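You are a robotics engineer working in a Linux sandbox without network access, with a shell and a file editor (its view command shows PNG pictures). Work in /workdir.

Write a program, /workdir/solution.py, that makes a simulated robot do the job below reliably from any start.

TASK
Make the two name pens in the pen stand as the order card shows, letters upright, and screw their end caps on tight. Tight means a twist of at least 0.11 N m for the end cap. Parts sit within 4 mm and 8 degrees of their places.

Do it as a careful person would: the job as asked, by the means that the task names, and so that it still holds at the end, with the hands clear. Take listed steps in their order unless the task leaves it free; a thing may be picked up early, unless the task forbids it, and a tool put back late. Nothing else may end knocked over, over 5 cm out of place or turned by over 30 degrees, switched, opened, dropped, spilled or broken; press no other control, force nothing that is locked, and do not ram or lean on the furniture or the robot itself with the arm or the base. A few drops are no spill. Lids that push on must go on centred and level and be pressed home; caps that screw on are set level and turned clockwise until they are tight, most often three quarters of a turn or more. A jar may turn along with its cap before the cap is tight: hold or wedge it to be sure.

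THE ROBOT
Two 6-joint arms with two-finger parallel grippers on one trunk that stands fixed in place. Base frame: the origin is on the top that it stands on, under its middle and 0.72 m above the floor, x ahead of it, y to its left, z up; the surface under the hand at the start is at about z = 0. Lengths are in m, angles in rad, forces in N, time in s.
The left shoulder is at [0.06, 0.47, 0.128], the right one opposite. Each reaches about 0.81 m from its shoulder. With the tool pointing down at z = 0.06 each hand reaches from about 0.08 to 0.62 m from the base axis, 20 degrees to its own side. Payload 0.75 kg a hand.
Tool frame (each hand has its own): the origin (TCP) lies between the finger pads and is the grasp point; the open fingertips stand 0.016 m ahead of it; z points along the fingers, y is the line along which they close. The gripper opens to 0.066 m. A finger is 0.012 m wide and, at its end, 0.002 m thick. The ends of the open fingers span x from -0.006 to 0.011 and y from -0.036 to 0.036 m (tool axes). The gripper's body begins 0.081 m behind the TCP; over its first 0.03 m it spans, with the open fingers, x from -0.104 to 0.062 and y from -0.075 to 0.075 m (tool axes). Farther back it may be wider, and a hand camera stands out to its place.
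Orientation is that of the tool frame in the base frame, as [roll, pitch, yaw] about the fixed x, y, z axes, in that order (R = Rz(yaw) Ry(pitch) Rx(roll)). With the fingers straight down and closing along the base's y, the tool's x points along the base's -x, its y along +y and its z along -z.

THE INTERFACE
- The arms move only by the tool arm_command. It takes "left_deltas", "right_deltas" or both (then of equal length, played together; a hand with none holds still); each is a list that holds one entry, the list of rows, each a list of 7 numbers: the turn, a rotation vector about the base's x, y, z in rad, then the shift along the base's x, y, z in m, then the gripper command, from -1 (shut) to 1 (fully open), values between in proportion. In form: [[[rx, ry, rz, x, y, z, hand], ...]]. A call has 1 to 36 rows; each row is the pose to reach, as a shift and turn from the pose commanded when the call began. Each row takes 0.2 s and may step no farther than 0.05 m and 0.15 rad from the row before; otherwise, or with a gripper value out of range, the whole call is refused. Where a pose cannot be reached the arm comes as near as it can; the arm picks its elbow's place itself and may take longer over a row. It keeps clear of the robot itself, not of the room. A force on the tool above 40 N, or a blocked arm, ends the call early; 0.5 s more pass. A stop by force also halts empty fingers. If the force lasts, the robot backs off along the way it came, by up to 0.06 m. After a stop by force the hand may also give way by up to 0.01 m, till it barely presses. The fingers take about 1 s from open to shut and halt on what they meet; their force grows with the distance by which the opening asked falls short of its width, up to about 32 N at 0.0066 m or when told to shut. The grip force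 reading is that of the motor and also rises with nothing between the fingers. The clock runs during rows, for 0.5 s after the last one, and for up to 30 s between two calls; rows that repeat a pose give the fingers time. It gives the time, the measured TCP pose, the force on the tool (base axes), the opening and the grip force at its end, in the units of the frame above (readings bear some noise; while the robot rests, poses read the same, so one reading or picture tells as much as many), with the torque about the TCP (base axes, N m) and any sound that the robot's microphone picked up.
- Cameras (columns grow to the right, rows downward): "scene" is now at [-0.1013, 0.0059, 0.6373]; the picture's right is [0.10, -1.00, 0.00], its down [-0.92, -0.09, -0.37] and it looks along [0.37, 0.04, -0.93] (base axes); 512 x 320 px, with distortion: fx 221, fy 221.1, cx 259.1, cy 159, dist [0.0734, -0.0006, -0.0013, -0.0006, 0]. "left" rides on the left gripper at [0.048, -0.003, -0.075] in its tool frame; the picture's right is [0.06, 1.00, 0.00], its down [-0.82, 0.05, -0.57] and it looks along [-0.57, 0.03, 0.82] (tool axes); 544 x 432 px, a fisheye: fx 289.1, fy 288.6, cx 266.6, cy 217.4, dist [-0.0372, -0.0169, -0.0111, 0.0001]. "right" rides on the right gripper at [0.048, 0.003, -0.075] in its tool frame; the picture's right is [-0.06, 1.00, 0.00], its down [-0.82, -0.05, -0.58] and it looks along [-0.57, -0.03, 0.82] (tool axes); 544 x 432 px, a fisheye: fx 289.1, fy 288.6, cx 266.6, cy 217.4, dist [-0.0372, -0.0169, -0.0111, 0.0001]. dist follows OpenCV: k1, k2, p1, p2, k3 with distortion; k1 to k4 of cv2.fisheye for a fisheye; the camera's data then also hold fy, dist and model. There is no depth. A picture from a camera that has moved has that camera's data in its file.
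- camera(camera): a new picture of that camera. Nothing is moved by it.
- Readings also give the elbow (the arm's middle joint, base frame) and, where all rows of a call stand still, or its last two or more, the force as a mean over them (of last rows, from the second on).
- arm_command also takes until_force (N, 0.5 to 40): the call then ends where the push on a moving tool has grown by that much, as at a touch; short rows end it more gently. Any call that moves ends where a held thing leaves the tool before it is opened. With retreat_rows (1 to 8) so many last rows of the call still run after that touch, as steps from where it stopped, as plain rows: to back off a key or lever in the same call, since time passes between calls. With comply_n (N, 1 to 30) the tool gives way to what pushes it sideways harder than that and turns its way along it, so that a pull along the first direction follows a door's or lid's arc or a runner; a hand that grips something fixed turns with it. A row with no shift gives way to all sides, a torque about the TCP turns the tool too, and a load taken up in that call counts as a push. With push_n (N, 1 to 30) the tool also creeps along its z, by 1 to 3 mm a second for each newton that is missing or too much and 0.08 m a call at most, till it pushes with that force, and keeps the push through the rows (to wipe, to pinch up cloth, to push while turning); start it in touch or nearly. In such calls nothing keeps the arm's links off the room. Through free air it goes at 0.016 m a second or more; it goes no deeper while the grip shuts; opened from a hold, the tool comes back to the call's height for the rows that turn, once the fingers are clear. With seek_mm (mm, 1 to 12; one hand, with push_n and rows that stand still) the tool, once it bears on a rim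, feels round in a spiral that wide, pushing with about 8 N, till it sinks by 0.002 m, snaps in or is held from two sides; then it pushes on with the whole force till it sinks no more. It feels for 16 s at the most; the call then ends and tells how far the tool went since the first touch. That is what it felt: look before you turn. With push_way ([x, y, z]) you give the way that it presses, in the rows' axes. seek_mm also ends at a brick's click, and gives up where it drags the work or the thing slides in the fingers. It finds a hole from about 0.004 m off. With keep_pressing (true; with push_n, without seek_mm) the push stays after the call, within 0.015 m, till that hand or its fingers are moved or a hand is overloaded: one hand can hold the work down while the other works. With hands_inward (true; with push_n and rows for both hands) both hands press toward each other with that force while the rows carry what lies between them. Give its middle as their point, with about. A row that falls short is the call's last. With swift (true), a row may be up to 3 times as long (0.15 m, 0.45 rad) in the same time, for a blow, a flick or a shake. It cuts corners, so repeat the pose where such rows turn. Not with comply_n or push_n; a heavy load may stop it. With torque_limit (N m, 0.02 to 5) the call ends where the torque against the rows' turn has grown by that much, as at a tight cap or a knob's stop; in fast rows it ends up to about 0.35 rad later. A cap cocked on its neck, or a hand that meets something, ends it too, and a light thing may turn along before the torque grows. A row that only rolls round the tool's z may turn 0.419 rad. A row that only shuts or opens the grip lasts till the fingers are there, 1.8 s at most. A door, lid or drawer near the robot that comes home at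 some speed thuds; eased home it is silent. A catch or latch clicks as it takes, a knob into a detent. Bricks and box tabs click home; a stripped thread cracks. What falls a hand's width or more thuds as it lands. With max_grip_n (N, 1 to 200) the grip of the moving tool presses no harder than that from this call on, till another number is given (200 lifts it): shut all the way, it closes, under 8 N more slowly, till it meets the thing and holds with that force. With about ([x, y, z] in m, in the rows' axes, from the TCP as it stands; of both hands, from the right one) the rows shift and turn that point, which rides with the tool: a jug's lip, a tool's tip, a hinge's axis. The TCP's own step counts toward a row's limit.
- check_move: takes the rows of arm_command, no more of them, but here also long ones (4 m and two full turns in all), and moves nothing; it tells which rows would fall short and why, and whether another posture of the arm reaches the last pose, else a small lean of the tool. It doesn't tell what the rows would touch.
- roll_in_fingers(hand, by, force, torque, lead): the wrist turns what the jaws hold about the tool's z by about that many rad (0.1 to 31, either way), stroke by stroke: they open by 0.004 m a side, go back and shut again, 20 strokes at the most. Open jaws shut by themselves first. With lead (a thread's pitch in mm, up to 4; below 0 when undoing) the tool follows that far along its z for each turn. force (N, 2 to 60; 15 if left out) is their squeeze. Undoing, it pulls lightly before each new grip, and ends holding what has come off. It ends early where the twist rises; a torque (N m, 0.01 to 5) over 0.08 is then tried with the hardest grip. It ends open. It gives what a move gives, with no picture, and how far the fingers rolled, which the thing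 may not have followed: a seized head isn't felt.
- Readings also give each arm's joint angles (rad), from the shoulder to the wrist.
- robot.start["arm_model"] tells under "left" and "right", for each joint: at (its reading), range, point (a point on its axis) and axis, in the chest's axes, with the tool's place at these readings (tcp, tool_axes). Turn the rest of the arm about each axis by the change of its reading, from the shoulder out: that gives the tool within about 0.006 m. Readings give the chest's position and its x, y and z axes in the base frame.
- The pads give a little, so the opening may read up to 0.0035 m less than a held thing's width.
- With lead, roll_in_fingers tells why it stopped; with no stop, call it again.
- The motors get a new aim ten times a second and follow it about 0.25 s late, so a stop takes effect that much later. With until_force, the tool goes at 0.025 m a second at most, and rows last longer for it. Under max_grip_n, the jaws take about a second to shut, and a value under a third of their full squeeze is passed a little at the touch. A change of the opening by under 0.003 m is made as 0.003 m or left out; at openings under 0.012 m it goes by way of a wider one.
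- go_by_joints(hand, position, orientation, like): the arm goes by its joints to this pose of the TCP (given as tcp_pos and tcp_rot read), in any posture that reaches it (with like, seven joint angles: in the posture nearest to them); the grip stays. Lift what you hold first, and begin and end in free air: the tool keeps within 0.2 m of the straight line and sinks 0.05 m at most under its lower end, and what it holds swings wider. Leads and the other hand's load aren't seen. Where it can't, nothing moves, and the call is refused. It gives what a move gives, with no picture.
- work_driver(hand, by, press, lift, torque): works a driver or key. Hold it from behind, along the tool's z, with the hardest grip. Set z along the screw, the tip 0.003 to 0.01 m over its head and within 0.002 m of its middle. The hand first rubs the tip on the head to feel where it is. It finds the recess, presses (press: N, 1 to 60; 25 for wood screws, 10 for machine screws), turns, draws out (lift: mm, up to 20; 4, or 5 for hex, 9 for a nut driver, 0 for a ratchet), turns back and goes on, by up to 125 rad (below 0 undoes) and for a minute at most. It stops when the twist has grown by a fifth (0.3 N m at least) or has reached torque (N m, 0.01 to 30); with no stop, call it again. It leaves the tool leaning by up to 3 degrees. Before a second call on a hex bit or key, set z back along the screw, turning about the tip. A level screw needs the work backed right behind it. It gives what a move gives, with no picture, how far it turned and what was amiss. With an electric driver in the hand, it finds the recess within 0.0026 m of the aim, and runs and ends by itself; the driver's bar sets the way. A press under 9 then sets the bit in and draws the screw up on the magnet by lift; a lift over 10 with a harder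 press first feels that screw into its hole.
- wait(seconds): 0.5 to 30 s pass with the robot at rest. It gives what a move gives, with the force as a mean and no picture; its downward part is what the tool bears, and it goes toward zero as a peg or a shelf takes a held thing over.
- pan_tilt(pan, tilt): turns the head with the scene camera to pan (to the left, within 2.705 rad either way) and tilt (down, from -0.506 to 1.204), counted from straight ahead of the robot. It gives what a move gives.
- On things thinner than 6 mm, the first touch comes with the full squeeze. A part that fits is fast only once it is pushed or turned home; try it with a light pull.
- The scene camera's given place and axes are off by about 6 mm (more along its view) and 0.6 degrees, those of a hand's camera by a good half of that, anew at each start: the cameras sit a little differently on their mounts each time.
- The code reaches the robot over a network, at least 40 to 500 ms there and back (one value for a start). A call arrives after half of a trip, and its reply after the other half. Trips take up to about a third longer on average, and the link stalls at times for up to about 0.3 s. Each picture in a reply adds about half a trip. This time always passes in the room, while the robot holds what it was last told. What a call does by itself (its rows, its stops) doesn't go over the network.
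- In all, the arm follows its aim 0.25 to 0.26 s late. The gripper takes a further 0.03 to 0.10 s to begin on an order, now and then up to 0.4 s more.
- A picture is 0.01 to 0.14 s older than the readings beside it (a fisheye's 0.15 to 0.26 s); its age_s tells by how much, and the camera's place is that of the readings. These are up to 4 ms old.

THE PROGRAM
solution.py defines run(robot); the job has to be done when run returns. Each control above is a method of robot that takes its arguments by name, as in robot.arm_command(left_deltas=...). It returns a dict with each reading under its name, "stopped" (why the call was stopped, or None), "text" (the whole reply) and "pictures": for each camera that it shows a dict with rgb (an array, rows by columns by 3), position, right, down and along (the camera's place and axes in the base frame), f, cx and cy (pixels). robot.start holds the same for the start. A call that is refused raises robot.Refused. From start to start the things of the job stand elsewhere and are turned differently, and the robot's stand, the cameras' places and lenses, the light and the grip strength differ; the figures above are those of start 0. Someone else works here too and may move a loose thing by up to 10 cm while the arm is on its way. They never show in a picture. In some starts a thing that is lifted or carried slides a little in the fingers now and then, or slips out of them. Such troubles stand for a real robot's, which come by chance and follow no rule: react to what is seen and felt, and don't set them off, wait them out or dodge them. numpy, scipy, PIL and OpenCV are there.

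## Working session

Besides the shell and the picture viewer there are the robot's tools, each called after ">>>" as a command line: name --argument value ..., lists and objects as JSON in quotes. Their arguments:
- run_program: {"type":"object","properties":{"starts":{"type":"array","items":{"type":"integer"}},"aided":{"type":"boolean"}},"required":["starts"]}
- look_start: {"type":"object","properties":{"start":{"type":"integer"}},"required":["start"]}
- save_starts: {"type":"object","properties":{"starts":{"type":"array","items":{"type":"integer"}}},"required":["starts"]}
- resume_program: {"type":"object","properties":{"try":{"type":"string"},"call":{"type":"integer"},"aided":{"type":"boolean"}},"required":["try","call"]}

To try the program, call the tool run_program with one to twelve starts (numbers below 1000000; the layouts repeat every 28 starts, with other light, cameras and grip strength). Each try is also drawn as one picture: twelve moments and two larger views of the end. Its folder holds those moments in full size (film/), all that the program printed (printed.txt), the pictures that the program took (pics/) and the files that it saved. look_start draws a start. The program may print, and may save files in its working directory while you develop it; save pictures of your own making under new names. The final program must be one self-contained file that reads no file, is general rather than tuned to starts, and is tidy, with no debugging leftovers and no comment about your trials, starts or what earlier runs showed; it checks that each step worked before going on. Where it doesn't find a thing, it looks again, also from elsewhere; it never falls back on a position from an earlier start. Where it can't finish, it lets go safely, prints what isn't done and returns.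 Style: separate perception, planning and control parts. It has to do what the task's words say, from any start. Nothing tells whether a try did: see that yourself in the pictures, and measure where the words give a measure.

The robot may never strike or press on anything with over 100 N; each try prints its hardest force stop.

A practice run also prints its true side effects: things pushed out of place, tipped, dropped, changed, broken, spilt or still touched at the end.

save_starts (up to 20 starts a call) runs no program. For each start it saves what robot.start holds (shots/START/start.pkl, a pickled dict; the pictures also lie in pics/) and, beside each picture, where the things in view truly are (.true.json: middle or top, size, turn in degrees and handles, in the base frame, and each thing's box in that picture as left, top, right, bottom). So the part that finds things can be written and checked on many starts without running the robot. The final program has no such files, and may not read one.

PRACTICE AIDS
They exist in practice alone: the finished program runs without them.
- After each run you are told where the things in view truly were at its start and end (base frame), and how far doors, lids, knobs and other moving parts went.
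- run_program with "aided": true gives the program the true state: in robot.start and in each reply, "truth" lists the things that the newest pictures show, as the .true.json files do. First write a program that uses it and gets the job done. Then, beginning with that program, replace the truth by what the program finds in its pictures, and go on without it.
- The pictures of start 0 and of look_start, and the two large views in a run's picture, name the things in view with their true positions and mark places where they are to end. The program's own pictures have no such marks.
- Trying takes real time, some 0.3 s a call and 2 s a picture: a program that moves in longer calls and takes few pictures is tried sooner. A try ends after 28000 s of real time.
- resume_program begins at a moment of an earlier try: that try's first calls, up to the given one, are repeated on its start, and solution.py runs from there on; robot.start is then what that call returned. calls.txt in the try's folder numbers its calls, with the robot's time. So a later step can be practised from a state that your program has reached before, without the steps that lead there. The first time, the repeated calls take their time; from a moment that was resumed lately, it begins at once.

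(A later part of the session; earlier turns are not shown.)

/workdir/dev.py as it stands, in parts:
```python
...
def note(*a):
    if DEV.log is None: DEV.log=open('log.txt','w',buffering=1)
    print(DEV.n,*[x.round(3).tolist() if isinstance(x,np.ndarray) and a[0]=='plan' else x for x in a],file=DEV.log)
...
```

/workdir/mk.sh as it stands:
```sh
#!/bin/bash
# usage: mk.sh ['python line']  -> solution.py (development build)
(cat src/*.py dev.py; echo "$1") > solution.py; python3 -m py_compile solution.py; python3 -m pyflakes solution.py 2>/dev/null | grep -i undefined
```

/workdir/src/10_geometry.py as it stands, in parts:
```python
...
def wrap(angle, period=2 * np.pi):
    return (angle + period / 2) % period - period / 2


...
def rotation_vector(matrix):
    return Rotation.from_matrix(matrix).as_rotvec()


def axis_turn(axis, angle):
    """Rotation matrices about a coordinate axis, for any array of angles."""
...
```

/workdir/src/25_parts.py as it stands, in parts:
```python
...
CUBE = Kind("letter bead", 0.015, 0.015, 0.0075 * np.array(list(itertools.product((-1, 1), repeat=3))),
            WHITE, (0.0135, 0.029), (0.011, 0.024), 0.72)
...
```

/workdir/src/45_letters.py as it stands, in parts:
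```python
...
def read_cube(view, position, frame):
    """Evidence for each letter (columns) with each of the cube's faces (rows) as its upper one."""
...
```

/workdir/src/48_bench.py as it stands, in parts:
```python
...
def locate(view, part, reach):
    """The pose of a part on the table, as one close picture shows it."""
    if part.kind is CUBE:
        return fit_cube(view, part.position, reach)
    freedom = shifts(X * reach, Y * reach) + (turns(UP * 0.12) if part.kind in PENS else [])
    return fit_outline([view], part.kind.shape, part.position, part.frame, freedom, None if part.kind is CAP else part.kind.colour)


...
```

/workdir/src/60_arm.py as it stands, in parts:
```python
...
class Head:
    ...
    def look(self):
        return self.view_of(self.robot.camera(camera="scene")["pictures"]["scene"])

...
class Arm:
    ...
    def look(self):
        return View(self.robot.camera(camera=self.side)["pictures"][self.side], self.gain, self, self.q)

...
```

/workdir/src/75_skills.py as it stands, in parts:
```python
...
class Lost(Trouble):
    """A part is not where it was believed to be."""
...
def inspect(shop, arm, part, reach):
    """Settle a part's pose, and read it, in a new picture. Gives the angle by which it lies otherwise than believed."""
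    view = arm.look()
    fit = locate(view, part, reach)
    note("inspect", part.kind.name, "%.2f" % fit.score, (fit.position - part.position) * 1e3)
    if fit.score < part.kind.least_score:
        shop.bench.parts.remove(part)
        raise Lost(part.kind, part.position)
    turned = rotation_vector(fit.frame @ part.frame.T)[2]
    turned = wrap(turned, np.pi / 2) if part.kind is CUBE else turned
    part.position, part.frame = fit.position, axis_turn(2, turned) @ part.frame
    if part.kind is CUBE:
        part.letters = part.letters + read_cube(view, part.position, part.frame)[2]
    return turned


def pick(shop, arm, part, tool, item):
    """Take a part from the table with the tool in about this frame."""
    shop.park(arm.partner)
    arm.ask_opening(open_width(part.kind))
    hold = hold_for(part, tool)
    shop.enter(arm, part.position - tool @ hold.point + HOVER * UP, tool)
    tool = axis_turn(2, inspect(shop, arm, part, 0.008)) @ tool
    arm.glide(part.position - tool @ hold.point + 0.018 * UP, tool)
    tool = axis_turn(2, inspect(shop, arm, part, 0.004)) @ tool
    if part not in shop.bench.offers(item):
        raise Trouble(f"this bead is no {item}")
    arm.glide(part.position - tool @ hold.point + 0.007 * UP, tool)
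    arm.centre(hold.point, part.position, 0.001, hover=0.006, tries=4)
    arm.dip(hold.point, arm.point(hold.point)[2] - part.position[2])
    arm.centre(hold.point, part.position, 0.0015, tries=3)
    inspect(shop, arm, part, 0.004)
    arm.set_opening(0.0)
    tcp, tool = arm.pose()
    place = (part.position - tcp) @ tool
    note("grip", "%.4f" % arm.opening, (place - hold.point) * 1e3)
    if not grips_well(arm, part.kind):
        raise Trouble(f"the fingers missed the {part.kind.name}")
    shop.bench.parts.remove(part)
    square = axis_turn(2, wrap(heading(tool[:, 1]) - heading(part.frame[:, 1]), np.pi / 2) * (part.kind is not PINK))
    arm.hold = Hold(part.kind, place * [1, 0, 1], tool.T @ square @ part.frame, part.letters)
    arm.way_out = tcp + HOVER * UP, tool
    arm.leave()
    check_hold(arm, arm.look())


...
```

```bash
cd /workdir && cat src/50_space.py src/55_moves.py
```

```text
# ============================================================================
# Planning
# ============================================================================

# Balls (x, y, z, radius in mm, tool frame) that cover a finger and the hand's body.
FINGER_BALLS = 1e-3 * np.array([
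    [1, 1.5, 13.5, 2.5], [4, 1.5, 13.5, 2.5], [7, 1.5, 13.5, 2.5], [-1, 3, 6, 4.5], [8, 3, 6, 4.5],
    [-2, 5, -4, 7], [9, 5, -4, 7], [-6, 9, -19, 10], [11, 9, -19, 10],
    [-10, 14, -40, 15], [14, 14, -40, 15], [-10, 14, -62, 18], [14, 14, -62, 18]])
BODY_BALLS = 1e-3 * np.array(
    [[x, y, -92, 21] for x in (-14, 12) for y in (-62, -31, 0, 31, 62)]
    + [[51, 0, -84, 16], [42, 0, -112, 24], [-82, -10, -108, 28], [-82, 10, -108, 28], [-48, 0, -122, 26],
       [0, 0, -130, 42], [0, 0, -165, 38], [0, 0, -200, 38]])
NO_BALLS = np.zeros((0, 4))


def hand_balls(opening):
    finger = FINGER_BALLS + [0, opening / 2, 0, 0]
    return np.vstack([finger, finger * [1, -1, 1, 1], BODY_BALLS])


def arm_balls(kin, q, hand):
    """Centres and radii of balls that cover the hand and the forearm."""
    elbow, wrist, tcp, frame = kin.links(q)
    fore = elbow[..., None, :] + np.linspace(0, 1, 7)[:-1, None] * (wrist - elbow)[..., None, :]
    centres = np.concatenate([tcp[..., None, :] + hand[:, :3] @ transpose(frame), fore], -2)
    return centres, np.concatenate([hand[:, 3], [0.055, 0.05, 0.04, 0.04, 0.04, 0.04]])


def whole_arm_balls(kin, q, hand):
    """An arm as an obstacle for the other."""
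    return np.vstack([np.column_stack(arm_balls(kin, q, hand)), balls_along(kin.shoulder, kin.links(q)[0], 0.055)])


def park_posture(kin):
    yaw = -0.1 * np.sign(kin.shoulder[1])
    return kin.read_joints(kin.shoulder + 0.21 * level(yaw) + 0.08 * UP, tool_frame(yaw, 0.0))


def balls_along(a, b, radius):
    count = int(np.linalg.norm(np.subtract(b, a)) / max(radius, 0.004)) + 2
    return np.column_stack([np.linspace(a, b, count), np.full(count, radius)])


@dataclass
class Space:
    """What an arm must keep clear of, besides the table."""
    balls: np.ndarray      # x, y, z, radius
    columns: np.ndarray    # x, y, radius, top
    boxes: list            # centre, axes, half sizes

    def gaps(self, centres, radii, floor=0.0):
        """The least gap for each set of balls; floor is the height at which each meets the table."""
        flat = centres.reshape(-1, 3)
        outside = np.stack([cdist(flat[:, :2], self.columns[:, :2]) - self.columns[:, 2], flat[:, 2:] - self.columns[:, 3]])
        gap = (np.hypot(*np.maximum(outside, 0)) + np.minimum(outside.max(0), 0)).min(1)
        for centre, axes, half in self.boxes:
            outside = np.abs((flat - centre) @ axes) - half
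            gap = np.minimum(gap, np.linalg.norm(np.maximum(outside, 0), axis=1) + np.minimum(outside.max(1), 0))
        near = self.balls[((self.balls[:, :3] > flat.min(0) - 0.15) & (self.balls[:, :3] < flat.max(0) + 0.15)).all(1)]
        if len(near):
            gap = np.minimum(gap, (cdist(flat, near[:, :3]) - near[:, 3]).min(1))
        return (np.minimum(gap.reshape(centres.shape[:-1]), centres[..., 2] - floor) - radii).min(-1)

    def clearance(self, kin, q, hand, on_table=False):
        """The least gap of an arm in each posture; on_table lets the fingertips come down to the table."""
        centres, radii = arm_balls(kin, q, hand)
        floor = np.where(on_table & (radii < 0.012), -0.03, 0.0)
        elbow = centres[..., len(hand), :]
        upper_arm = segment_gaps(kin.shoulder, elbow, centres[..., :len(hand), :])[0] - hand[:, 3] - 0.04
        return np.minimum(self.gaps(centres, radii, floor), upper_arm.min(-1))


JOINT_LEVERS = np.array([0.5, 0.5, 0.4, 0.15, 0.2, 0.1])


def joint_line(a, b, step=0.015):
    return np.linspace(a, b, int(np.abs(b - a) @ JOINT_LEVERS / step) + 2)


def find_route(kin, hand, space, start, goal, rng, margin=0.03):
    """A short chain of postures whose straight joint lines are free, or None.

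    The margin is asked for in full only away from the two ends.
    """
    ends = np.array([start, goal])
    end_places, end_gaps = kin.pose(ends)[0], space.clearance(kin, ends, hand)

    def free(q):
        away = np.maximum(cdist(kin.pose(q)[0], end_places) - 0.01, 0)
        return space.clearance(kin, q, hand) >= np.minimum(margin, (end_gaps - 0.003 + 0.15 * away).min(1))

    nodes, known = ends, {}
    for spread in (0.0, 0.05, 0.1, 0.2, 0.3, 0.4):
        if spread:
            shares = rng.choice([0, 0.25, 0.5, 0.75, 1], (120, 1))
            extra = start + shares * (goal - start) + rng.normal(0, spread, (120, 6)) / (JOINT_LEVERS + 0.2)
            extra = np.clip(extra, kin.low, kin.high)
            nodes = np.vstack([nodes, extra[free(extra)][:25]])
        cost = cdist(nodes * JOINT_LEVERS, nodes * JOINT_LEVERS) + 0.03
        for _ in range(60):
            for (i, j), is_free in known.items():
                if not is_free:
                    cost[i, j] = cost[j, i] = 0
            before = dijkstra(cost, indices=0, return_predecessors=True)[1]
            if before[1] < 0:
                break
            chain = [1]
            while chain[0]:
                chain.insert(0, before[chain[0]])
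            for edge in zip(chain, chain[1:]):
                if edge not in known:
                    known[edge] = free(joint_line(*nodes[list(edge)])).all()
                if not known[edge]:
                    break
            else:
                return nodes[chain]
    return None


def sight_postures(arm, target, rng, azimuth, elevation, distance, off_axis=0.55, count=6000):
    """Random postures whose camera sees the target from within these ranges."""
    azimuths, elevations, distances = (rng.uniform(*span, count) for span in (azimuth, elevation, distance))
    outward = level(azimuths) * np.cos(elevations)[:, None] + UP * np.sin(elevations)[:, None]
    facing = axis_turn(2, azimuths) @ axis_turn(1, -np.pi / 2 - elevations) @ axis_turn(2, rng.uniform(-np.pi, np.pi, count))
    aside = np.column_stack([rng.uniform(-off_axis, off_axis, (count, 2)), np.zeros(count)])
    tools = facing @ rotation(aside) @ arm.mount[1].T
    q = arm.kin.joints(target + outward * distances[:, None] - tools @ arm.mount[0], tools)
    return q[arm.kin.room(q) > 0.05]


def segment_gaps(start, end, points):
    """How far sets of points are from line segments, and how far along these."""
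    line, offset = end - start, points - np.asarray(start)[..., None, :]
    share = np.clip(np.einsum("...bi,...i->...b", offset, line) / (line * line).sum(-1)[..., None], 0, 1)
    return np.linalg.norm(offset - share[..., None] * line[..., None, :], axis=-1), share


def sight_gaps(cameras, target, centres, radii):
    """How far, seen at the target, the lines of sight pass by sets of balls."""
    gaps, share = segment_gaps(cameras, target, centres)
    return ((gaps - radii) / np.maximum(share, 0.3)).min(-1)


def in_sight(arm, q, points):
    """For each posture and point: whether the camera frames it, clear of the open fingers."""
    (camera, axes), (tcp, tool) = arm.camera_pose(q), arm.kin.pose(q)
    framed = arm.lens.holds(arm.lens.pixels((points - camera[:, None]) @ axes), 20)
    fingers = hand_balls(arm.opening)[:2 * len(FINGER_BALLS)]
    return framed & (sight_gaps(arm.mount[0], (points - tcp[:, None]) @ tool, fingers[:, :3], fingers[:, 3]) > 0.01)


def survey_postures(arm, space, marks, cells, rng, count):
    """Postures that between them show these cells of the table and tell most about the arm's errors."""
    q = np.vstack([sight_postures(arm, target, rng, (-np.pi, np.pi), (0.7, 1.4), (0.16, 0.32), count=60)
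                   for target in np.vstack([marks, cells[::3]])])
    q = q[arm.kin.pose(q)[1][:, 2, 2] < -0.45]
    q = rng.permutation(q[space.clearance(arm.kin, q, hand_balls(arm.FULL_OPENING)) > 0.06])[:400]
    cameras = arm.camera_pose(q)[0]
    covers = in_sight(arm, q, cells) & (cdist(cameras, cells) < 0.36)
    sharpness = in_sight(arm, q, marks) / (0.0003 + 0.002 * cdist(cameras, marks) ** 0.5 * (1 + cdist(cameras, marks) ** 2 / 0.2))

    def lines(errors):
        arm.kin.set_errors(errors)
        position, frame = arm.camera_pose(q)
        return unit((marks - position[:, None]) @ frame) * sharpness[..., None]

    errors = arm.kin.errors
    slopes = np.stack([lines(errors + 0.01 * step) for step in np.diag(Kinematics.ERROR_SPREAD)], -1)
    slopes = (slopes - lines(errors)[..., None]).reshape(len(q), -1, len(errors)) / 0.01
    gains = transpose(slopes) @ slopes
    known, worth, chosen = np.eye(len(errors)), np.full(len(cells), 25 / len(cells)), []
    for _ in range(count):
        chosen.append(np.argmax(np.linalg.slogdet(known + gains)[1] + covers @ worth))
        known, worth = known + gains[chosen[-1]], worth * np.where(covers[chosen[-1]], 0.5, 1)
    tour, left = [arm.q], list(q[np.unique(chosen)])
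    while left:
        tour.append(left.pop(int(np.argmin(np.abs(np.array(left) - tour[-1]).max(1)))))
    return tour[1:]


def witness_posture(arm, space, target, way, rng):
    """A posture whose camera looks at the target from the side of a heading, or None."""
    q = np.vstack([sight_postures(arm, target, rng, way + side * np.pi / 2 + np.array([-0.6, 0.6]), (0.15, 0.7), (0.11, 0.26))
                   for side in (1, -1)])
    q = q[in_sight(arm, q, target + np.outer([0, 0.025], UP)).all(1)]
    lines = arm.camera_pose(q)[0] - target
    q = q[np.argsort(np.linalg.norm(lines, axis=1) + 0.1 * np.abs(np.cos(heading(lines) - way)))[:600]]
    lines = arm.camera_pose(q)[0] - target
    sight = target + 0.012 * UP + np.linspace(0.035, 0.11, 16)[:, None] * unit(lines)[:, None]
    good = (space.clearance(arm.kin, q, arm.hand()) > 0.025) & (space.gaps(sight, 0.008) > 0)
    return q[good][0] if good.any() else None


# ---- Choosing the arm and the grip for a part

YAWS = np.radians(np.arange(0, 360, 15))
TILTS = np.round(np.arange(-0.7, 0.71, 0.1), 1)
HOVER = 0.04                 # how far above a part the hand stops to look
SIDE_STEP = 0.025            # how far to each side of the rod it goes to look at that
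PEN_GRIP = 0.014             # from the middle of the barrel up to where it is held
SEATED = 0.047               # height of the middle of the barrel in the stand
STEADY_POINT = np.array([0.004, 0, 0.009])    # where the barrel lies in the hand that steadies it
STROKE = 1.8                 # the wrist screws a cap from minus to plus this angle


def open_width(kind):
    return kind.width + 0.02


@dataclass
class Hold:
    """A part's pose in the tool's frame."""
    kind: Kind
    point: np.ndarray
    turn: np.ndarray
    letters: np.ndarray = None

    def balls(self):
        return Part(self.kind, self.point, self.turn).balls()

    def tool_pose(self, position, frame):
        """The pose of the tool that gives the part this one."""
        tool = frame @ self.turn.T
        return position - tool @ self.point, tool

    def foot(self):
        """The middle of the part's lower end."""
        return self.point - self.turn[:, 2] * self.kind.height / 2

    def tilt(self):
        """Of the tool, when the part is upright."""
        return np.arctan2(-self.turn[0, 2], -self.turn[2, 2])


def hold_for(part, tool):
    """How a part on the table comes to lie in the fingers, whose tips just clear the table."""
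    down, turn = -tool[2], tool.T @ part.frame
    x, clear = (0.002, 0.0025) if part.kind is CAP else (0.004, 0.0015 if part.kind is CUBE else 0.0005)
    z = 0.016 - (part.position[2] - clear - max((np.array([-0.001, 0.009]) - x) * down[0])) / down[2]
    return Hold(part.kind, np.array([x, 0, max(z, 0.008)]) - turn[:, 2] * PEN_GRIP * (part.kind in PENS), turn)


def grips(part):
    """Sets of tool frames; those of a set hold the part alike, but for a turn about its own axis."""
    axis = part.frame[:, 2]
    if abs(axis[2]) < 0.8:
        return [tool_frame(heading(way * axis)[None], tilt) for way in (1, -1) for tilt in TILTS]
    yaws = heading(part.frame[:, 0]) + (YAWS[::6] if part.kind is CUBE else YAWS)
    return [tool_frame(yaws, tilt) for tilt in TILTS]


def effort(arm, space, hand, positions, frames, shifts, on_table=False):
    """How cramped each tool pose is, with these shifts from it; infinite where it cannot be taken."""
    q = arm.kin.joints(positions[:, None] + shifts, frames[:, None])
    room, costs = arm.kin.room(q).min(1), np.full(len(q), np.inf)
    if (room > 0).any():
        q, gaps = q[room > 0], space.clearance(arm.kin, q[room > 0], hand, on_table).min(1)
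        cost = 0.01 / gaps.clip(1e-6, 0.04) + 0.05 / (room[room > 0] + 0.02) + 0.1 * np.abs(q[:, 0, 3]) + 0.1 / np.sin(q[:, 0, 4])
        costs[room > 0] = np.where(gaps > 0.0015, cost, np.inf)
    return costs


def least(costs, choices):
    best = np.argmin(costs)
    return costs[best], choices[best]


@dataclass
class Plan:
    """A grip on a part, and the place on the table to set it down on first, if it needs one."""
    cost: float
    arm: object
    tool: np.ndarray
    stopover: Part = None


def cheapest(plans):
    return min(plans, key=lambda plan: plan.cost, default=Plan(np.inf, None, None))


class Planner:
    """Rates the ways to bring a part to its pen, with the other arm parked."""

    def __init__(self, arms, bench, pen, part=None):
        self.arms, self.bench, self.pen, self.part = arms, bench, pen, part
        self.hole, self.stops = bench.holes[pen] * [1, 1, 0], None

    def space(self, arm, without, other_balls=None):
        kin = arm.partner.kin
        parked = whole_arm_balls(kin, park_posture(kin), hand_balls(0.066))
        return self.bench.space([parked if other_balls is None else other_balls], [self.part, *without])

    def on_table(self, arm, hold, positions, frames):
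        """The effort of taking a part from, or setting it in, each of these poses."""
        return effort(arm, self.space(arm, []), hand_balls(open_width(hold.kind)), *hold.tool_pose(positions, frames),
                      np.outer([0, 0.02, HOVER + 0.01], UP), on_table=True)

    def at_pen(self, arm, hold):
        """The least effort at the stand, and the part's frame for it."""
        kind, tilt, frames = hold.kind, hold.tilt(), axis_turn(2, YAWS)
        hand, space = hand_balls(open_width(kind)), self.space(arm, [self.pen])
        if kind is CAP:
            return self.for_screwing(arm, hold)[:2] if abs(tilt) < 0.05 else (np.inf, None)
        if kind in PENS:
            best_tilt, leeway, height = 1.1, 0.25, SEATED + 0.003
            shifts = np.outer([0, 0.03, 0.07], UP)
        else:
            best_tilt, leeway, height = 0.38, 0.39, ROD_TOP
            frames = frames[::6] @ self.bench.stand_frame() if kind is CUBE else frames
            sides = SIDE_STEP * (frames @ hold.turn[1])[:, None]
            shifts = np.outer([-0.025, 0.035, 0.035], UP) + np.array([0, 1, -1])[:, None] * sides
        if abs(tilt - best_tilt) > leeway:
            return np.inf, None
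        costs = effort(arm, space, hand, *hold.tool_pose(self.hole + height * UP, frames), shifts)
        return least(costs + abs(tilt - best_tilt), frames)

    def for_screwing(self, arm, hold):
        """The least effort, the cap's frame at the start of a stroke, and the frame of the steadying hand."""
        hand, helper = hand_balls(open_width(CAP)), arm.partner
        middle = arm.kin.joints(self.hole + (ROD_TOP + 0.002) * UP + hold.point[2] * UP, tool_frame(0.0))
        if not np.isfinite(middle).all():
            return np.inf, None, None
        sweep = np.column_stack([np.tile(middle[:5], (9, 1)), np.linspace(-STROKE, STROKE, 9)])
        positions, frames = arm.kin.pose(sweep)
        cost = effort(arm, self.space(arm, [self.pen]), hand, positions, frames, np.outer([0, 0.04], UP)).max()
        swept = np.vstack([whole_arm_balls(arm.kin, q, hand) for q in sweep])
        tools = np.vstack([tool_frame(YAWS, tilt) for tilt in np.arange(1.0, 1.45, 0.1)])
        places = self.hole + (SEATED + PEN_GRIP) * UP - tools @ STEADY_POINT
        back = -np.array([0, 0.02, 0.045])[:, None] * unit(tools[:, None, :, 2] * [1, 1, 0])
        help_cost, tool = least(effort(helper, self.space(helper, [self.pen], swept), hand, places, tools, back), tools)
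        return cost + help_cost, frames[0] @ hold.turn, tool

    def picks(self, part):
        """The best plan for each way of holding the part that an arm can take."""
        for arm in self.arms:
            for tools in grips(part):
                hold = hold_for(part, tools[0])
                cost, tool = least(self.on_table(arm, hold, part.position, tools @ hold.turn), tools)
                if np.isfinite(cost):
                    yield Plan(cost, arm, tool)

    def direct(self, part):
        plans = list(self.picks(part))
        for plan in plans:
            plan.cost += self.at_pen(plan.arm, hold_for(part, plan.tool))[0]
        return cheapest(plans)

    def stopovers(self, kind, rng):
        """Free poses on the table, each with the effort of going on from there to the pen."""
        places = grid(resting_height(kind) * UP, X, Y, np.arange(0.1, 0.45, 0.02), np.arange(-0.3, 0.31, 0.02)).reshape(-1, 3)
        places = rng.permutation(places[self.bench.space(without=[self.part]).gaps(places[:, None], 0.0, -1.0) > 0.035])[:150]
        frames = axis_turn(2, rng.uniform(-np.pi, np.pi, len(places)))
        model = Part(kind, resting_height(kind) * UP, pen_frame(0.0) if kind in PENS else np.eye(3))
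        costs = np.full(len(places), np.inf)
        for arm, tools in itertools.product(self.arms, grips(model)):
            hold = hold_for(model, tools[0])
            onward = self.at_pen(arm, hold)[0]
            if np.isfinite(onward):
                costs = np.minimum(costs, onward + self.on_table(arm, hold, places, frames @ model.frame))
        stops = [Part(kind, place, frame @ model.frame) for place, frame in zip(places, frames)]
        space = self.bench.space(without=[self.part])
        return [(cost, stop) for cost, stop in zip(costs, stops)
                if np.isfinite(cost) and space.gaps(stop.balls()[:, :3], stop.balls()[:, 3], -1.0) > 0.015]

    def resting_place(self, arm, hold, rng):
        """The least effort of setting a held part down and going on from there, and the pose to set it in."""
        if self.stops is None:
            self.stops = sorted(self.stopovers(hold.kind, rng), key=lambda entry: entry[0])[:25]
        if not self.stops:
            return np.inf, None
        costs, stops = zip(*self.stops)
        if hold.kind in PENS:
            tilt = lean = wrap(hold.tilt() - np.pi / 2, np.pi)
            yaws = [[heading(stop.frame[:, 2]) + np.pi * (hold.turn[0, 2] > 0)] for stop in stops]
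        else:
            lean, tilt = hold.tilt(), np.clip(hold.tilt(), -0.7, 0.7)
            yaws = [heading(stop.frame[:, 0]) + YAWS[::6 if hold.kind is CUBE else 2] for stop in stops]
        frames = tool_frame(np.ravel(yaws), tilt) @ hold.turn
        places = np.repeat([stop.position for stop in stops], len(yaws[0]), 0)
        costs = np.repeat(costs, len(yaws[0])) + self.on_table(arm, hold, places, frames)
        cost, number = least(costs + 5 * abs(lean - tilt) + 0.5 * abs(tilt - 0.1), range(len(costs)))
        return cost, Part(hold.kind, places[number], frames[number]) if np.isfinite(cost) else None

    def by_stopover(self, part, rng):
        """A grip from which the part can be set down within easy reach."""
        plans = list(self.picks(part))
        for plan in plans:
            cost, plan.stopover = self.resting_place(plan.arm, hold_for(part, plan.tool), rng)
            plan.cost += cost
        return cheapest(plans)

    def plan(self, rng):
        plan = self.direct(self.part)
        if plan.cost > 4 + 4 * (self.part.kind is CAP) + 2 * (self.part.kind in PENS):
            return cheapest([plan, self.by_stopover(self.part, rng)])
        return plan
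```

```bash
cd /workdir && cat src/60_arm.py src/70_workshop.py dev.py off.py lib.py
```

```text
# ============================================================================
# Control
# ============================================================================


class Trouble(Exception):
    """A step did not work."""


class Stopped(Trouble):
    """The robot ended a move early."""


class Head:
    """The scene camera."""

    ERROR_SPREAD = np.repeat([0.007, 0.012], 3)

    def __init__(self, robot, start):
        self.robot, self.errors = robot, np.zeros(6)
        self.gain = white_balance(start["pictures"]["scene"])

    def camera_pose(self, given):
        frame = rotation(given[..., 3:])
        return given[..., :3] + frame @ self.errors[:3], frame @ rotation(self.errors[3:])

    def look(self):
        return self.view_of(self.robot.camera(camera="scene")["pictures"]["scene"])

    def view_of(self, picture):
        position, frame = given_place(picture)
        return View(picture, self.gain, self, np.concatenate([position, rotation_vector(frame)]))


class Arm:
    """One arm with its gripper and camera, commanded through its joints."""

    FULL_OPENING = 0.066
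    FRICTION = np.array([0.003, 0.009, 0.008, 0.004, 0.004, 0.004])    # by which a moving joint trails its command

    def __init__(self, robot, side, start):
        self.robot, self.side = robot, side
        self.kin = Kinematics(start["arm_model"][side], np.array(start["chest position"]))
        self.take_readings(start)
        self.command, self.grip, self.hold = None, 1.0, None
        self.gain, self.lens = white_balance(start["pictures"][side]), View(start["pictures"][side])
        tcp, tool = self.kin.read_pose(self.q)
        self.mount = (self.lens.position - tcp) @ tool, tool.T @ self.lens.frame
        self.fingertips = self.partner = self.way_out = None

    # ---- state

    def take_readings(self, reply):
        frame = Rotation.from_euler("xyz", reply[self.side + "_tcp_rot"]).as_matrix()
        self.q = self.kin.read_joints(np.array(reply[self.side + "_tcp_pos"]), frame)
        self.opening = reply[self.side + "_grip_width"]

    def pose(self):
        return self.kin.pose(self.q)

    def point(self, local):
        position, frame = self.pose()
        return position + frame @ local

    def camera_in_hand(self):
        return self.mount[0] + self.kin.errors[:3], self.mount[1] @ rotation(self.kin.errors[3:6])

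    def camera_pose(self, q):
        (position, frame), (shift, turn) = self.kin.pose(q), self.camera_in_hand()
        return position + frame @ shift, frame @ turn

    def look(self):
        return View(self.robot.camera(camera=self.side)["pictures"][self.side], self.gain, self, self.q)

    def hand(self):
        """Balls that cover the hand and what it holds, in the tool's frame."""
        balls = hand_balls(max(self.opening, (self.grip + 1) / 2 * self.FULL_OPENING))
        return np.vstack([balls, self.hold.balls()]) if self.hold else balls

    def whole_balls(self, q=None):
        return whole_arm_balls(self.kin, self.q if q is None else q, self.hand())

    # ---- motion

    def send(self, rows, **options):
        rows = np.column_stack([rows, np.full(len(rows), self.grip)])
        reply = self.robot.arm_command(**{self.side + "_deltas": [rows.tolist()]}, **options)
        self.take_readings(reply)
        self.partner.take_readings(reply)
        if reply["stopped"]:
            self.command = self.partner.command = None
            raise Stopped(reply["stopped"])

    def known_command(self):
        """The commanded posture; a stop leaves it unknown, and the robot's own joint move sets it anew."""
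        if self.command is None:
            q = self.q - self.kin.sag(self.q)
            position, frame = self.kin.read_pose(q)
            self.take_readings(self.robot.go_by_joints(
                hand=self.side, position=position.tolist(), orientation=Rotation.from_matrix(frame).as_euler("xyz").tolist(),
                like=np.insert(q * self.kin.signs, 2, 0).tolist()))
            self.command = q
        return self.command

    def play(self, commands, **options):
        """Command one posture per row."""
        for first in range(0, len(commands), 36):
            part = np.array(commands[first:first + 36])
            (origin, frame), (positions, frames) = self.kin.read_pose(self.known_command()), self.kin.read_pose(part)
            self.send(np.column_stack([rotation_vector(frames @ frame.T), positions - origin]), **options)
            self.command = part[-1]

    def follow(self, chain, pace, rest=1):
        """Run along straight joint lines through these postures, at a share of full speed."""
        if not np.isfinite(chain).all():
            raise Trouble(f"the {self.side} arm cannot reach there")
        dense = np.vstack([joint_line(a, b, 0.002)[1:] for a, b in zip([self.q, *chain], chain)])
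        ways = np.tanh(np.diff(dense, axis=0, prepend=[self.q]) / 0.0006)
        dense = np.vstack([self.known_command(), dense - self.kin.sag(dense) + self.FRICTION * ways])
        positions, frames = self.kin.read_pose(dense)
        steps = np.maximum(np.linalg.norm(np.diff(positions, axis=0), axis=1) / 0.045,
                           np.linalg.norm(rotation_vector(frames[1:] @ transpose(frames[:-1])), axis=1) / 0.135)
        steps = np.maximum(steps, np.abs(np.diff(dense, axis=0)).max(1) / 0.2)
        gone = np.concatenate([[0], np.cumsum(steps / pace + 1e-9)])
        marks = np.linspace(0, gone[-1], int(gone[-1]) + 2)[1:]
        rows = np.column_stack([np.interp(marks, gone, joint) for joint in dense.T])
        self.play([*rows] + [rows[-1]] * rest)

    def glide(self, position, frame=None, pace=0.25):
        """Take the tool there on a straight line."""
        start, start_frame = self.pose()
        shares = np.linspace(0, 1, int(np.linalg.norm(position - start) / 0.012) + 2)[1:, None]
        turn = np.zeros(3) if frame is None else rotation_vector(frame @ start_frame.T)
        self.follow(self.kin.joints(start + shares * (position - start), rotation(shares * turn) @ start_frame), pace)

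    def leave(self):
        """Go back out of a tight spot to the pose noted on the way in."""
        way_out, self.way_out = self.way_out, None
        if way_out:
            self.glide(*way_out, pace=0.4)

    def dip_way(self, point):
        """How a point of the tool moves, per unit of height, when the shoulder alone turns."""
        way = self.kin.jacobian(self.q, point)[:, 1]
        return way / way[2]

    def step(self, step):
        """A small step of some joints; the others are relaxed, so that friction holds them."""
        aim, kick = self.q - self.kin.sag(self.q) + step, self.FRICTION * np.sign(step)
        self.play([aim + kick - step / 2] * (np.abs(step).max() > 0.03) + [aim + kick] * 2 + [aim])

    def nudge(self, point, shift):
        """Move a point of the tool a little, by the wrist and by the shoulder or else the elbow."""
        slopes = self.kin.jacobian(self.q, point)
        joints = [1, 3, 4] if abs(np.linalg.det(unit(slopes.T)[[1, 3, 4]])) > 0.4 else [2, 3, 4]
        step = np.zeros(6)
        step[joints] = np.linalg.solve(slopes[:, joints], shift)
        step *= np.abs(step) * np.linalg.norm(slopes, axis=0) > np.repeat([0.001, 0.00025], 3)
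        self.step(step / max(1.0, np.abs(step).max() / 0.05))

    def aside(self, point, goal):
        """By how much a dip would take a point of the tool past the goal."""
        miss = goal - self.point(point)
        return np.linalg.norm(miss - miss[2] * self.dip_way(point))

    def centre(self, point, goal, tolerance, hover=0.0, tries=10):
        """Bring a point of the tool to hover over the goal, on the line along which it dips."""
        for _ in range(tries):
            miss = goal + hover * self.dip_way(point) - self.point(point)
            if self.aside(point, goal) < tolerance and abs(miss[2]) < 0.0015:
                return
            self.nudge(point, miss)

    def dip(self, point, depth):
        """Lower a point of the tool by the shoulder alone."""
        self.step(np.eye(6)[1] * np.clip(-depth / self.kin.jacobian(self.q, point)[2, 1], -0.08, 0.08))

    def twist(self, angle, step=0.4, **options):
        """Turn the wrist to this angle."""
        start = self.known_command()
        shares = np.linspace(0, 1, int(abs(angle - start[5]) / step) + 2)[1:, None]
        self.play(start + shares * np.eye(6)[5] * (angle - start[5]), **options)

    def ask_opening(self, opening):
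        """The fingers go there with the next move."""
        self.grip = float(np.clip(2 * opening / self.FULL_OPENING - 1, -1, 1))

    def set_opening(self, opening):
        self.ask_opening(opening)
        self.send(np.zeros((1, 6)))


class Workshop:
    """Both arms and the head at the bench: safe travel, looking around, keeping track of the parts."""

    def __init__(self, robot):
        self.rng = np.random.default_rng(1)
        self.arms = left, right = [Arm(robot, side, robot.start) for side in SIDES]
        left.partner, right.partner = right, left
        self.head = Head(robot, robot.start)
        self.first_view = self.head.view_of(robot.start["pictures"]["scene"])
        self.bench = Bench(self.arms, self.first_view.position + [-0.06, 0, -0.04])

    def space(self, arm, extra_balls=(), without=()):
        return self.bench.space([arm.partner.whole_balls(), *extra_balls], without)

    def planner(self, pen, part=None):
        return Planner(self.arms, self.bench, pen, part)

    def travel(self, arm, q, margin=0.025):
        if arm.kin.room(q) < -0.08:
            raise Trouble(f"the {arm.side} arm cannot reach there")
        route = find_route(arm.kin, arm.hand(), self.space(arm), arm.q, q, self.rng, margin)
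        if route is None:
            raise Trouble(f"no free way for the {arm.side} arm")
        arm.follow(route[1:], 0.7 if arm.hold else 0.85, rest=2)

    def reach(self, arm, position, frame):
        self.travel(arm, arm.kin.joints(position, frame))

    def enter(self, arm, position, frame):
        """Go to the free pose from which some close work starts, and note it as the way out."""
        self.reach(arm, position, frame)
        arm.way_out = position, frame

    def park(self, arm, margin=0.03):
        q = park_posture(arm.kin)
        if np.abs(q - arm.q).max() > 0.1:
            self.travel(arm, q, margin)

    def table_cells(self):
        cells = grid(np.zeros(3), X, Y, np.arange(-0.05, 0.56, 0.05), np.arange(-0.58, 0.6, 0.05)).reshape(-1, 3)
        return cells[self.bench.fixtures().gaps(cells[:, None] + 0.02 * UP, 0.0) > 0.01]

    def tour(self, arm, marks, cells, count, margin):
        """Pictures of these cells of the table from several sides."""
        self.park(arm.partner, margin)
        views = []
        for q in survey_postures(arm, self.space(arm), marks, cells, self.rng, count):
            with suppress(Trouble):
                self.travel(arm, q, margin)
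                views.append(arm.look())
        return views

    def survey(self):
        """Find the fixed things, calibrate the arms, and map the parts."""
        bench = self.bench
        bench.card = find_card(self.first_view)
        for arm in self.arms:
            self.park(arm, 0.05)
        overviews = [self.first_view, self.head.look()]
        bench.card, bench.holes = find_card(overviews[1]), find_stand(overviews[1])
        marks = np.array([part.position for part in gather(bench, overviews) if part.kind in MARK_KINDS])
        cells, views = self.table_cells(), []
        for arm in self.arms:
            views += self.tour(arm, marks, cells[cells[:, 1] * np.sign(arm.kin.shoulder[1]) > -0.05], 12, 0.06)
        calibrate(self.arms, self.head, bench, overviews, views)
        bench.card, bench.holes = find_card(overviews[1]), find_stand(overviews[1])
        for pen, hole in bench.holes.items():
            near = [view for view in views if in_sight(view.arm, view.q[None], hole[None]).all() and view.pixel_size(hole) < 0.0014]
            bench.holes[pen] = refine_hole(near + overviews[1:], hole, [0.005 * X, 0.005 * Y, 0.001 * UP])
        add_parts(bench, views + overviews[1:])

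    def search(self, kind, near=None):
        """Look for the parts that the map lacks: first around a place, then all over the table."""
        cells = self.table_cells()
        tours = [(arm, cells[cells[:, 1] * np.sign(arm.kin.shoulder[1]) > -0.05], 8) for arm in self.arms]
        if near is not None:
            arms = sorted(self.arms, key=lambda arm: np.linalg.norm(arm.kin.shoulder - near))
            tours = [(arm, cells[np.linalg.norm(cells - near, axis=1) < 0.14], 3) for arm in arms[:1]] + tours
        for arm, region, count in tours:
            if not self.bench.lacks(kind):
                return
            add_parts(self.bench, self.tour(arm, region, region, count, 0.05))


# ---- development helpers
import pickle, os, sys, time, traceback, copy
np.set_printoptions(precision=1, suppress=True, linewidth=200)
def short(r):
    return ' | '.join(l for l in r['text'].split('\n') if not l.startswith(('left_','right_','chest','head','t:')) and 'joints allow' not in l)
class DEV: n=0; t=0; shop=None; pics=0; log=None; truth=None
def note(*a):
    if DEV.log is None: DEV.log=open('log.txt','w',buffering=1)
    print(DEV.n,*[x.round(3).tolist() if isinstance(x,np.ndarray) and a[0]=='plan' else x for x in a],file=DEV.log)
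class Spy:
    def __init__(s,robot): s.r=robot; s.start=robot.start; s.Refused=robot.Refused
    def __getattr__(s,name):
        def f(**k):
            r=getattr(s.r,name)(**k); DEV.n+=1; DEV.t=r.get('t',DEV.t)
            if r.get('stopped') or 'sound' in r['text'].lower(): note('STOP' if r.get('stopped') else 'SOUND',short(r)[:230])
            if name=='camera':
                fr=sys._getframe(2); os.makedirs('looks',exist_ok=True); p=dict(r['pictures'][k['camera']]); p['rgb']=cv2.imencode('.png',np.asarray(p['rgb']))[1]
                pickle.dump(dict(camera=k['camera'],picture=p,tag=fr.f_code.co_name,state=state_of(DEV.shop),truth=r.get('truth')),open('looks/%04d_%s_%s.pkl'%(DEV.n,fr.f_code.co_name,k['camera']),'wb'))
            return r
        return f
KN={k.name:k for k in KINDS}
def state_of(w):
    b=w.bench; nm=lambda i:i if isinstance(i,str) else i.name
    return copy.deepcopy(dict(n=DEV.n,head=w.head.errors,card=b.card,holes=b.holes and {k.name:v for k,v in b.holes.items()},stacks={k.name:[nm(i) for i in v] for k,v in b.stacks.items()},
      parts=[(p.kind.name,p.position,p.frame,p.letters) for p in b.parts],
      arms=[dict(errors=a.kin.errors,q=a.q,opening=a.opening,command=a.command,grip=a.grip,hold=a.hold and {**vars(a.hold),'kind':a.hold.kind.name}) for a in w.arms]))
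def restore(w,s):
    b=w.bench; w.head.errors=s['head']; b.card=s['card']; b.holes=s['holes'] and {KN[k]:v for k,v in s['holes'].items()}; b.stacks={KN[k]:[KN.get(i,i) for i in v] for k,v in s['stacks'].items()}
    b.parts=[Part(KN[k],*r) for k,*r in s['parts']]
    for a,d in zip(w.arms,s['arms']):
        a.kin.set_errors(d['errors']); a.q,a.opening,a.command,a.grip=d['q'],d['opening'],d['command'],d['grip']; a.hold=d['hold'] and Hold(**{**d['hold'],'kind':KN[d['hold']['kind']]})
def save(name,im): cv2.imwrite(name+'.png',np.ascontiguousarray(im[...,::-1]).clip(0,255).astype(np.uint8))
RESUME=None; LIMIT=99
_Workshop,_add_item,_run=Workshop,add_item,run
class Enough(BaseException): pass
def add_item(shop,pen,item):
    global LIMIT
    pickle.dump(state_of(shop),open('state_%d.pkl'%DEV.n,'wb')); note('=====',pen.name,name_of(item),'t %.0f'%DEV.t)
    LIMIT-=1
    if LIMIT<0: raise Enough
    return _add_item(shop,pen,item)
def run(robot):
    global Workshop
    spy=Spy(robot); t=time.time()
    if RESUME: spy.start=pickle.load(open('/workdir/runs/%s/start.pkl'%RESUME[0],'rb'))
    pickle.dump(spy.start,open('start.pkl','wb')); w=DEV.shop=_Workshop(spy); Workshop=lambda r:w
    if RESUME:
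        restore(w,pickle.load(open('/workdir/runs/%s/state_%d.pkl'%RESUME,'rb'))); DEV.n=RESUME[1]; w.survey=lambda:None
    try: _run(spy)
    except Enough: pass
    except Exception: print(traceback.format_exc()[-900:])
    print('calls',DEV.n,'t',DEV.t,'real %.0f'%(time.time()-t))
from lib import *
from lib import _Workshop
import json
def truth(s):
    seen={}
    for c in ['scene','left','right']:
        for t in json.load(open(f'/workdir/shots/{s%28}/pics/000_{c}.true.json'))['things']: seen[(t['name'],tuple(t['centre']))]=t
    return list(seen.values())
NAMES={'letter bead':CUBE,'pink round bead':PINK,'yellow round bead':YELLOW,'end cap':CAP,'teal pen':TEAL,'purple pen':PURPLE}
class Dummy:
    def __init__(s,start): s.start=start
def load(run):
    start,calls=pickle.load(open(f'/workdir/runs/{run}/calls.pkl','rb'))
    w=_Workshop(Dummy(start)); views=[]; scenes=[w.first_view]
    for name,k,r in calls:
        if name=='camera':
            c=k['camera']
            if c=='scene': scenes.append(w.head.view_of(r['pictures'][c]))
            else:
                a=w.arms[SIDES.index(c)]; views.append((a,r['pictures'][c]))
        else:
            for a in w.arms: a.take_readings(r)
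    return w,scenes,[a.view_of(p) for a,p in views],calls
def sheet(ims,cols,name='a'):
    H=max(i.shape[0] for i in ims);W=max(i.shape[1] for i in ims); rows=(len(ims)+cols-1)//cols
    o=np.zeros((rows*H,cols*W,3),np.float32)
    for k,im in enumerate(ims): o[k//cols*H:k//cols*H+im.shape[0],k%cols*W:k%cols*W+im.shape[1]]=im if im.ndim==3 else im[...,None]
    save('/workdir/v/'+name,o)
def calibrated(run):
    w,scenes,views,calls=load(run); e,h=pickle.load(open(f'/workdir/runs/{run}/cal.pkl','rb'))
    for a,x in zip(w.arms,e): a.kin.set_errors(x)
    w.head.errors=h
    for v in views+scenes: v.update()
    w.bench.card,w.bench.holes=find_card(scenes[1]),find_stand(scenes[1])
    return w,scenes,views,calls
_W={}
def looks(run,pattern='*'):
    """yields (name, shop restored, view, record)"""
    d=glob.glob(f'/workdir/runs/{run}*')[0]
    if d not in _W: _W[d]=_Workshop(Dummy(pickle.load(open(d+'/start.pkl','rb'))))
    w=_W[d]
    for f in sorted(glob.glob(f'{d}/looks/{pattern}.pkl')):
        r=pickle.load(open(f,'rb')); restore(w,r['state']); p=dict(r['picture']); p['rgb']=cv2.imdecode(p['rgb'],1)
        a=None if r['camera']=='scene' else w.arms[SIDES.index(r['camera'])]
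        yield os.path.basename(f)[:-4],w,View(p,a.gain,a,a.q) if a else w.head.view_of(p),r
def crop(v,p,half=.02,n=200,fits=(),text=None,up=UP):
    d=unit(p-v.position); r=unit(np.cross(d,up)); dn=np.cross(d,r); u=np.linspace(-half,half,n); im=np.ascontiguousarray(v.sample(grid(p,dn,r,u,u)))
    for k,(sh,f) in enumerate(fits):
        P,_=outline(v,f.position+sh@f.frame.T,36)
        for x in P:
            x=v.position+(x-v.position)*((p-v.position)@d)/((x-v.position)@d)-p; cv2.circle(im,(int(round((x@r/half+1)*(n-1)/2)),int(round((x@dn/half+1)*(n-1)/2))),1,[(255,0,0),(0,0,255)][k%2],-1)
    if text: cv2.putText(im,text,(2,12),0,.42,(255,255,0))
    return im
import glob
for f in sorted(glob.glob('/workdir/src/*.py'))+['/workdir/dev.py']: exec(compile(open(f).read(),f,'exec'))
def plot(series,name='a',cols=3,W=480,H=300):
    """series: list of (title,[(x,y,color),...])"""
    rows=(len(series)+cols-1)//cols; im=np.full((rows*H,cols*W,3),255,np.uint8)
    for k,(t,ss) in enumerate(series):
        ox,oy=k%cols*W,k//cols*H; X=np.concatenate([s[0] for s in ss]);Y=np.concatenate([s[1] for s in ss])
        x0,x1,y0,y1=X.min(),X.max(),Y.min(),Y.max(); f=lambda x,y:(int(ox+20+(x-x0)/(x1-x0+1e-12)*(W-40)),int(oy+H-15-(y-y0)/(y1-y0+1e-12)*(H-40)))
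        cv2.rectangle(im,f(x0,y0),f(x1,y1),(200,200,200))
        if y0<0<y1: cv2.line(im,f(x0,0),f(x1,0),(200,200,200))
        if x0<0<x1: cv2.line(im,f(0,y0),f(0,y1),(200,200,200))
        for x,y,c in ss:
            for a,b in zip(x,y): cv2.circle(im,f(a,b),2,c,-1)
        cv2.putText(im,'%s x[%.3g,%.3g] y[%.3g,%.3g]'%(t,x0,x1,y0,y1),(ox+20,oy+16),0,.45,(0,0,0))
    cv2.imwrite(f'/workdir/v/{name}.png',im)
```

```bash
cd /workdir && python3 - <<'E'
import re
p='src/75_skills.py'; s=open(p).read()
old=s[s.index('    view = arm.look()\n    fit = locate(view, part, reach)'):s.index('def pick(')]
new='''    view = arm.look()
    fit = locate(view, part, reach)
    turned, seen, letters = rotation_vector(fit.frame @ part.frame.T)[2], fit.score > part.kind.least_score, 0
    if part.kind is CUBE:
        turned = wrap(turned, np.pi / 2)
        letters = read_cube(view, fit.position, axis_turn(2, turned) @ part.frame)[2]
        seen = fit.score > 0.8 * CUBE.least_score and letters.max() > 1.3
    note("inspect", part.kind.name, "%.2f" % fit.score, (fit.position - part.position) * 1e3, np.max(letters).round(1))
    if not seen:
        shop.bench.parts.remove(part)
        raise Lost(part.kind, part.position)
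    part.position, part.frame, part.letters = fit.position, axis_turn(2, turned) @ part.frame, part.letters + letters
    return turned


'''
s=s.replace(old,new); open(p,'w').write(s)
E
./mk.sh ''
```

```text
(no output)
```

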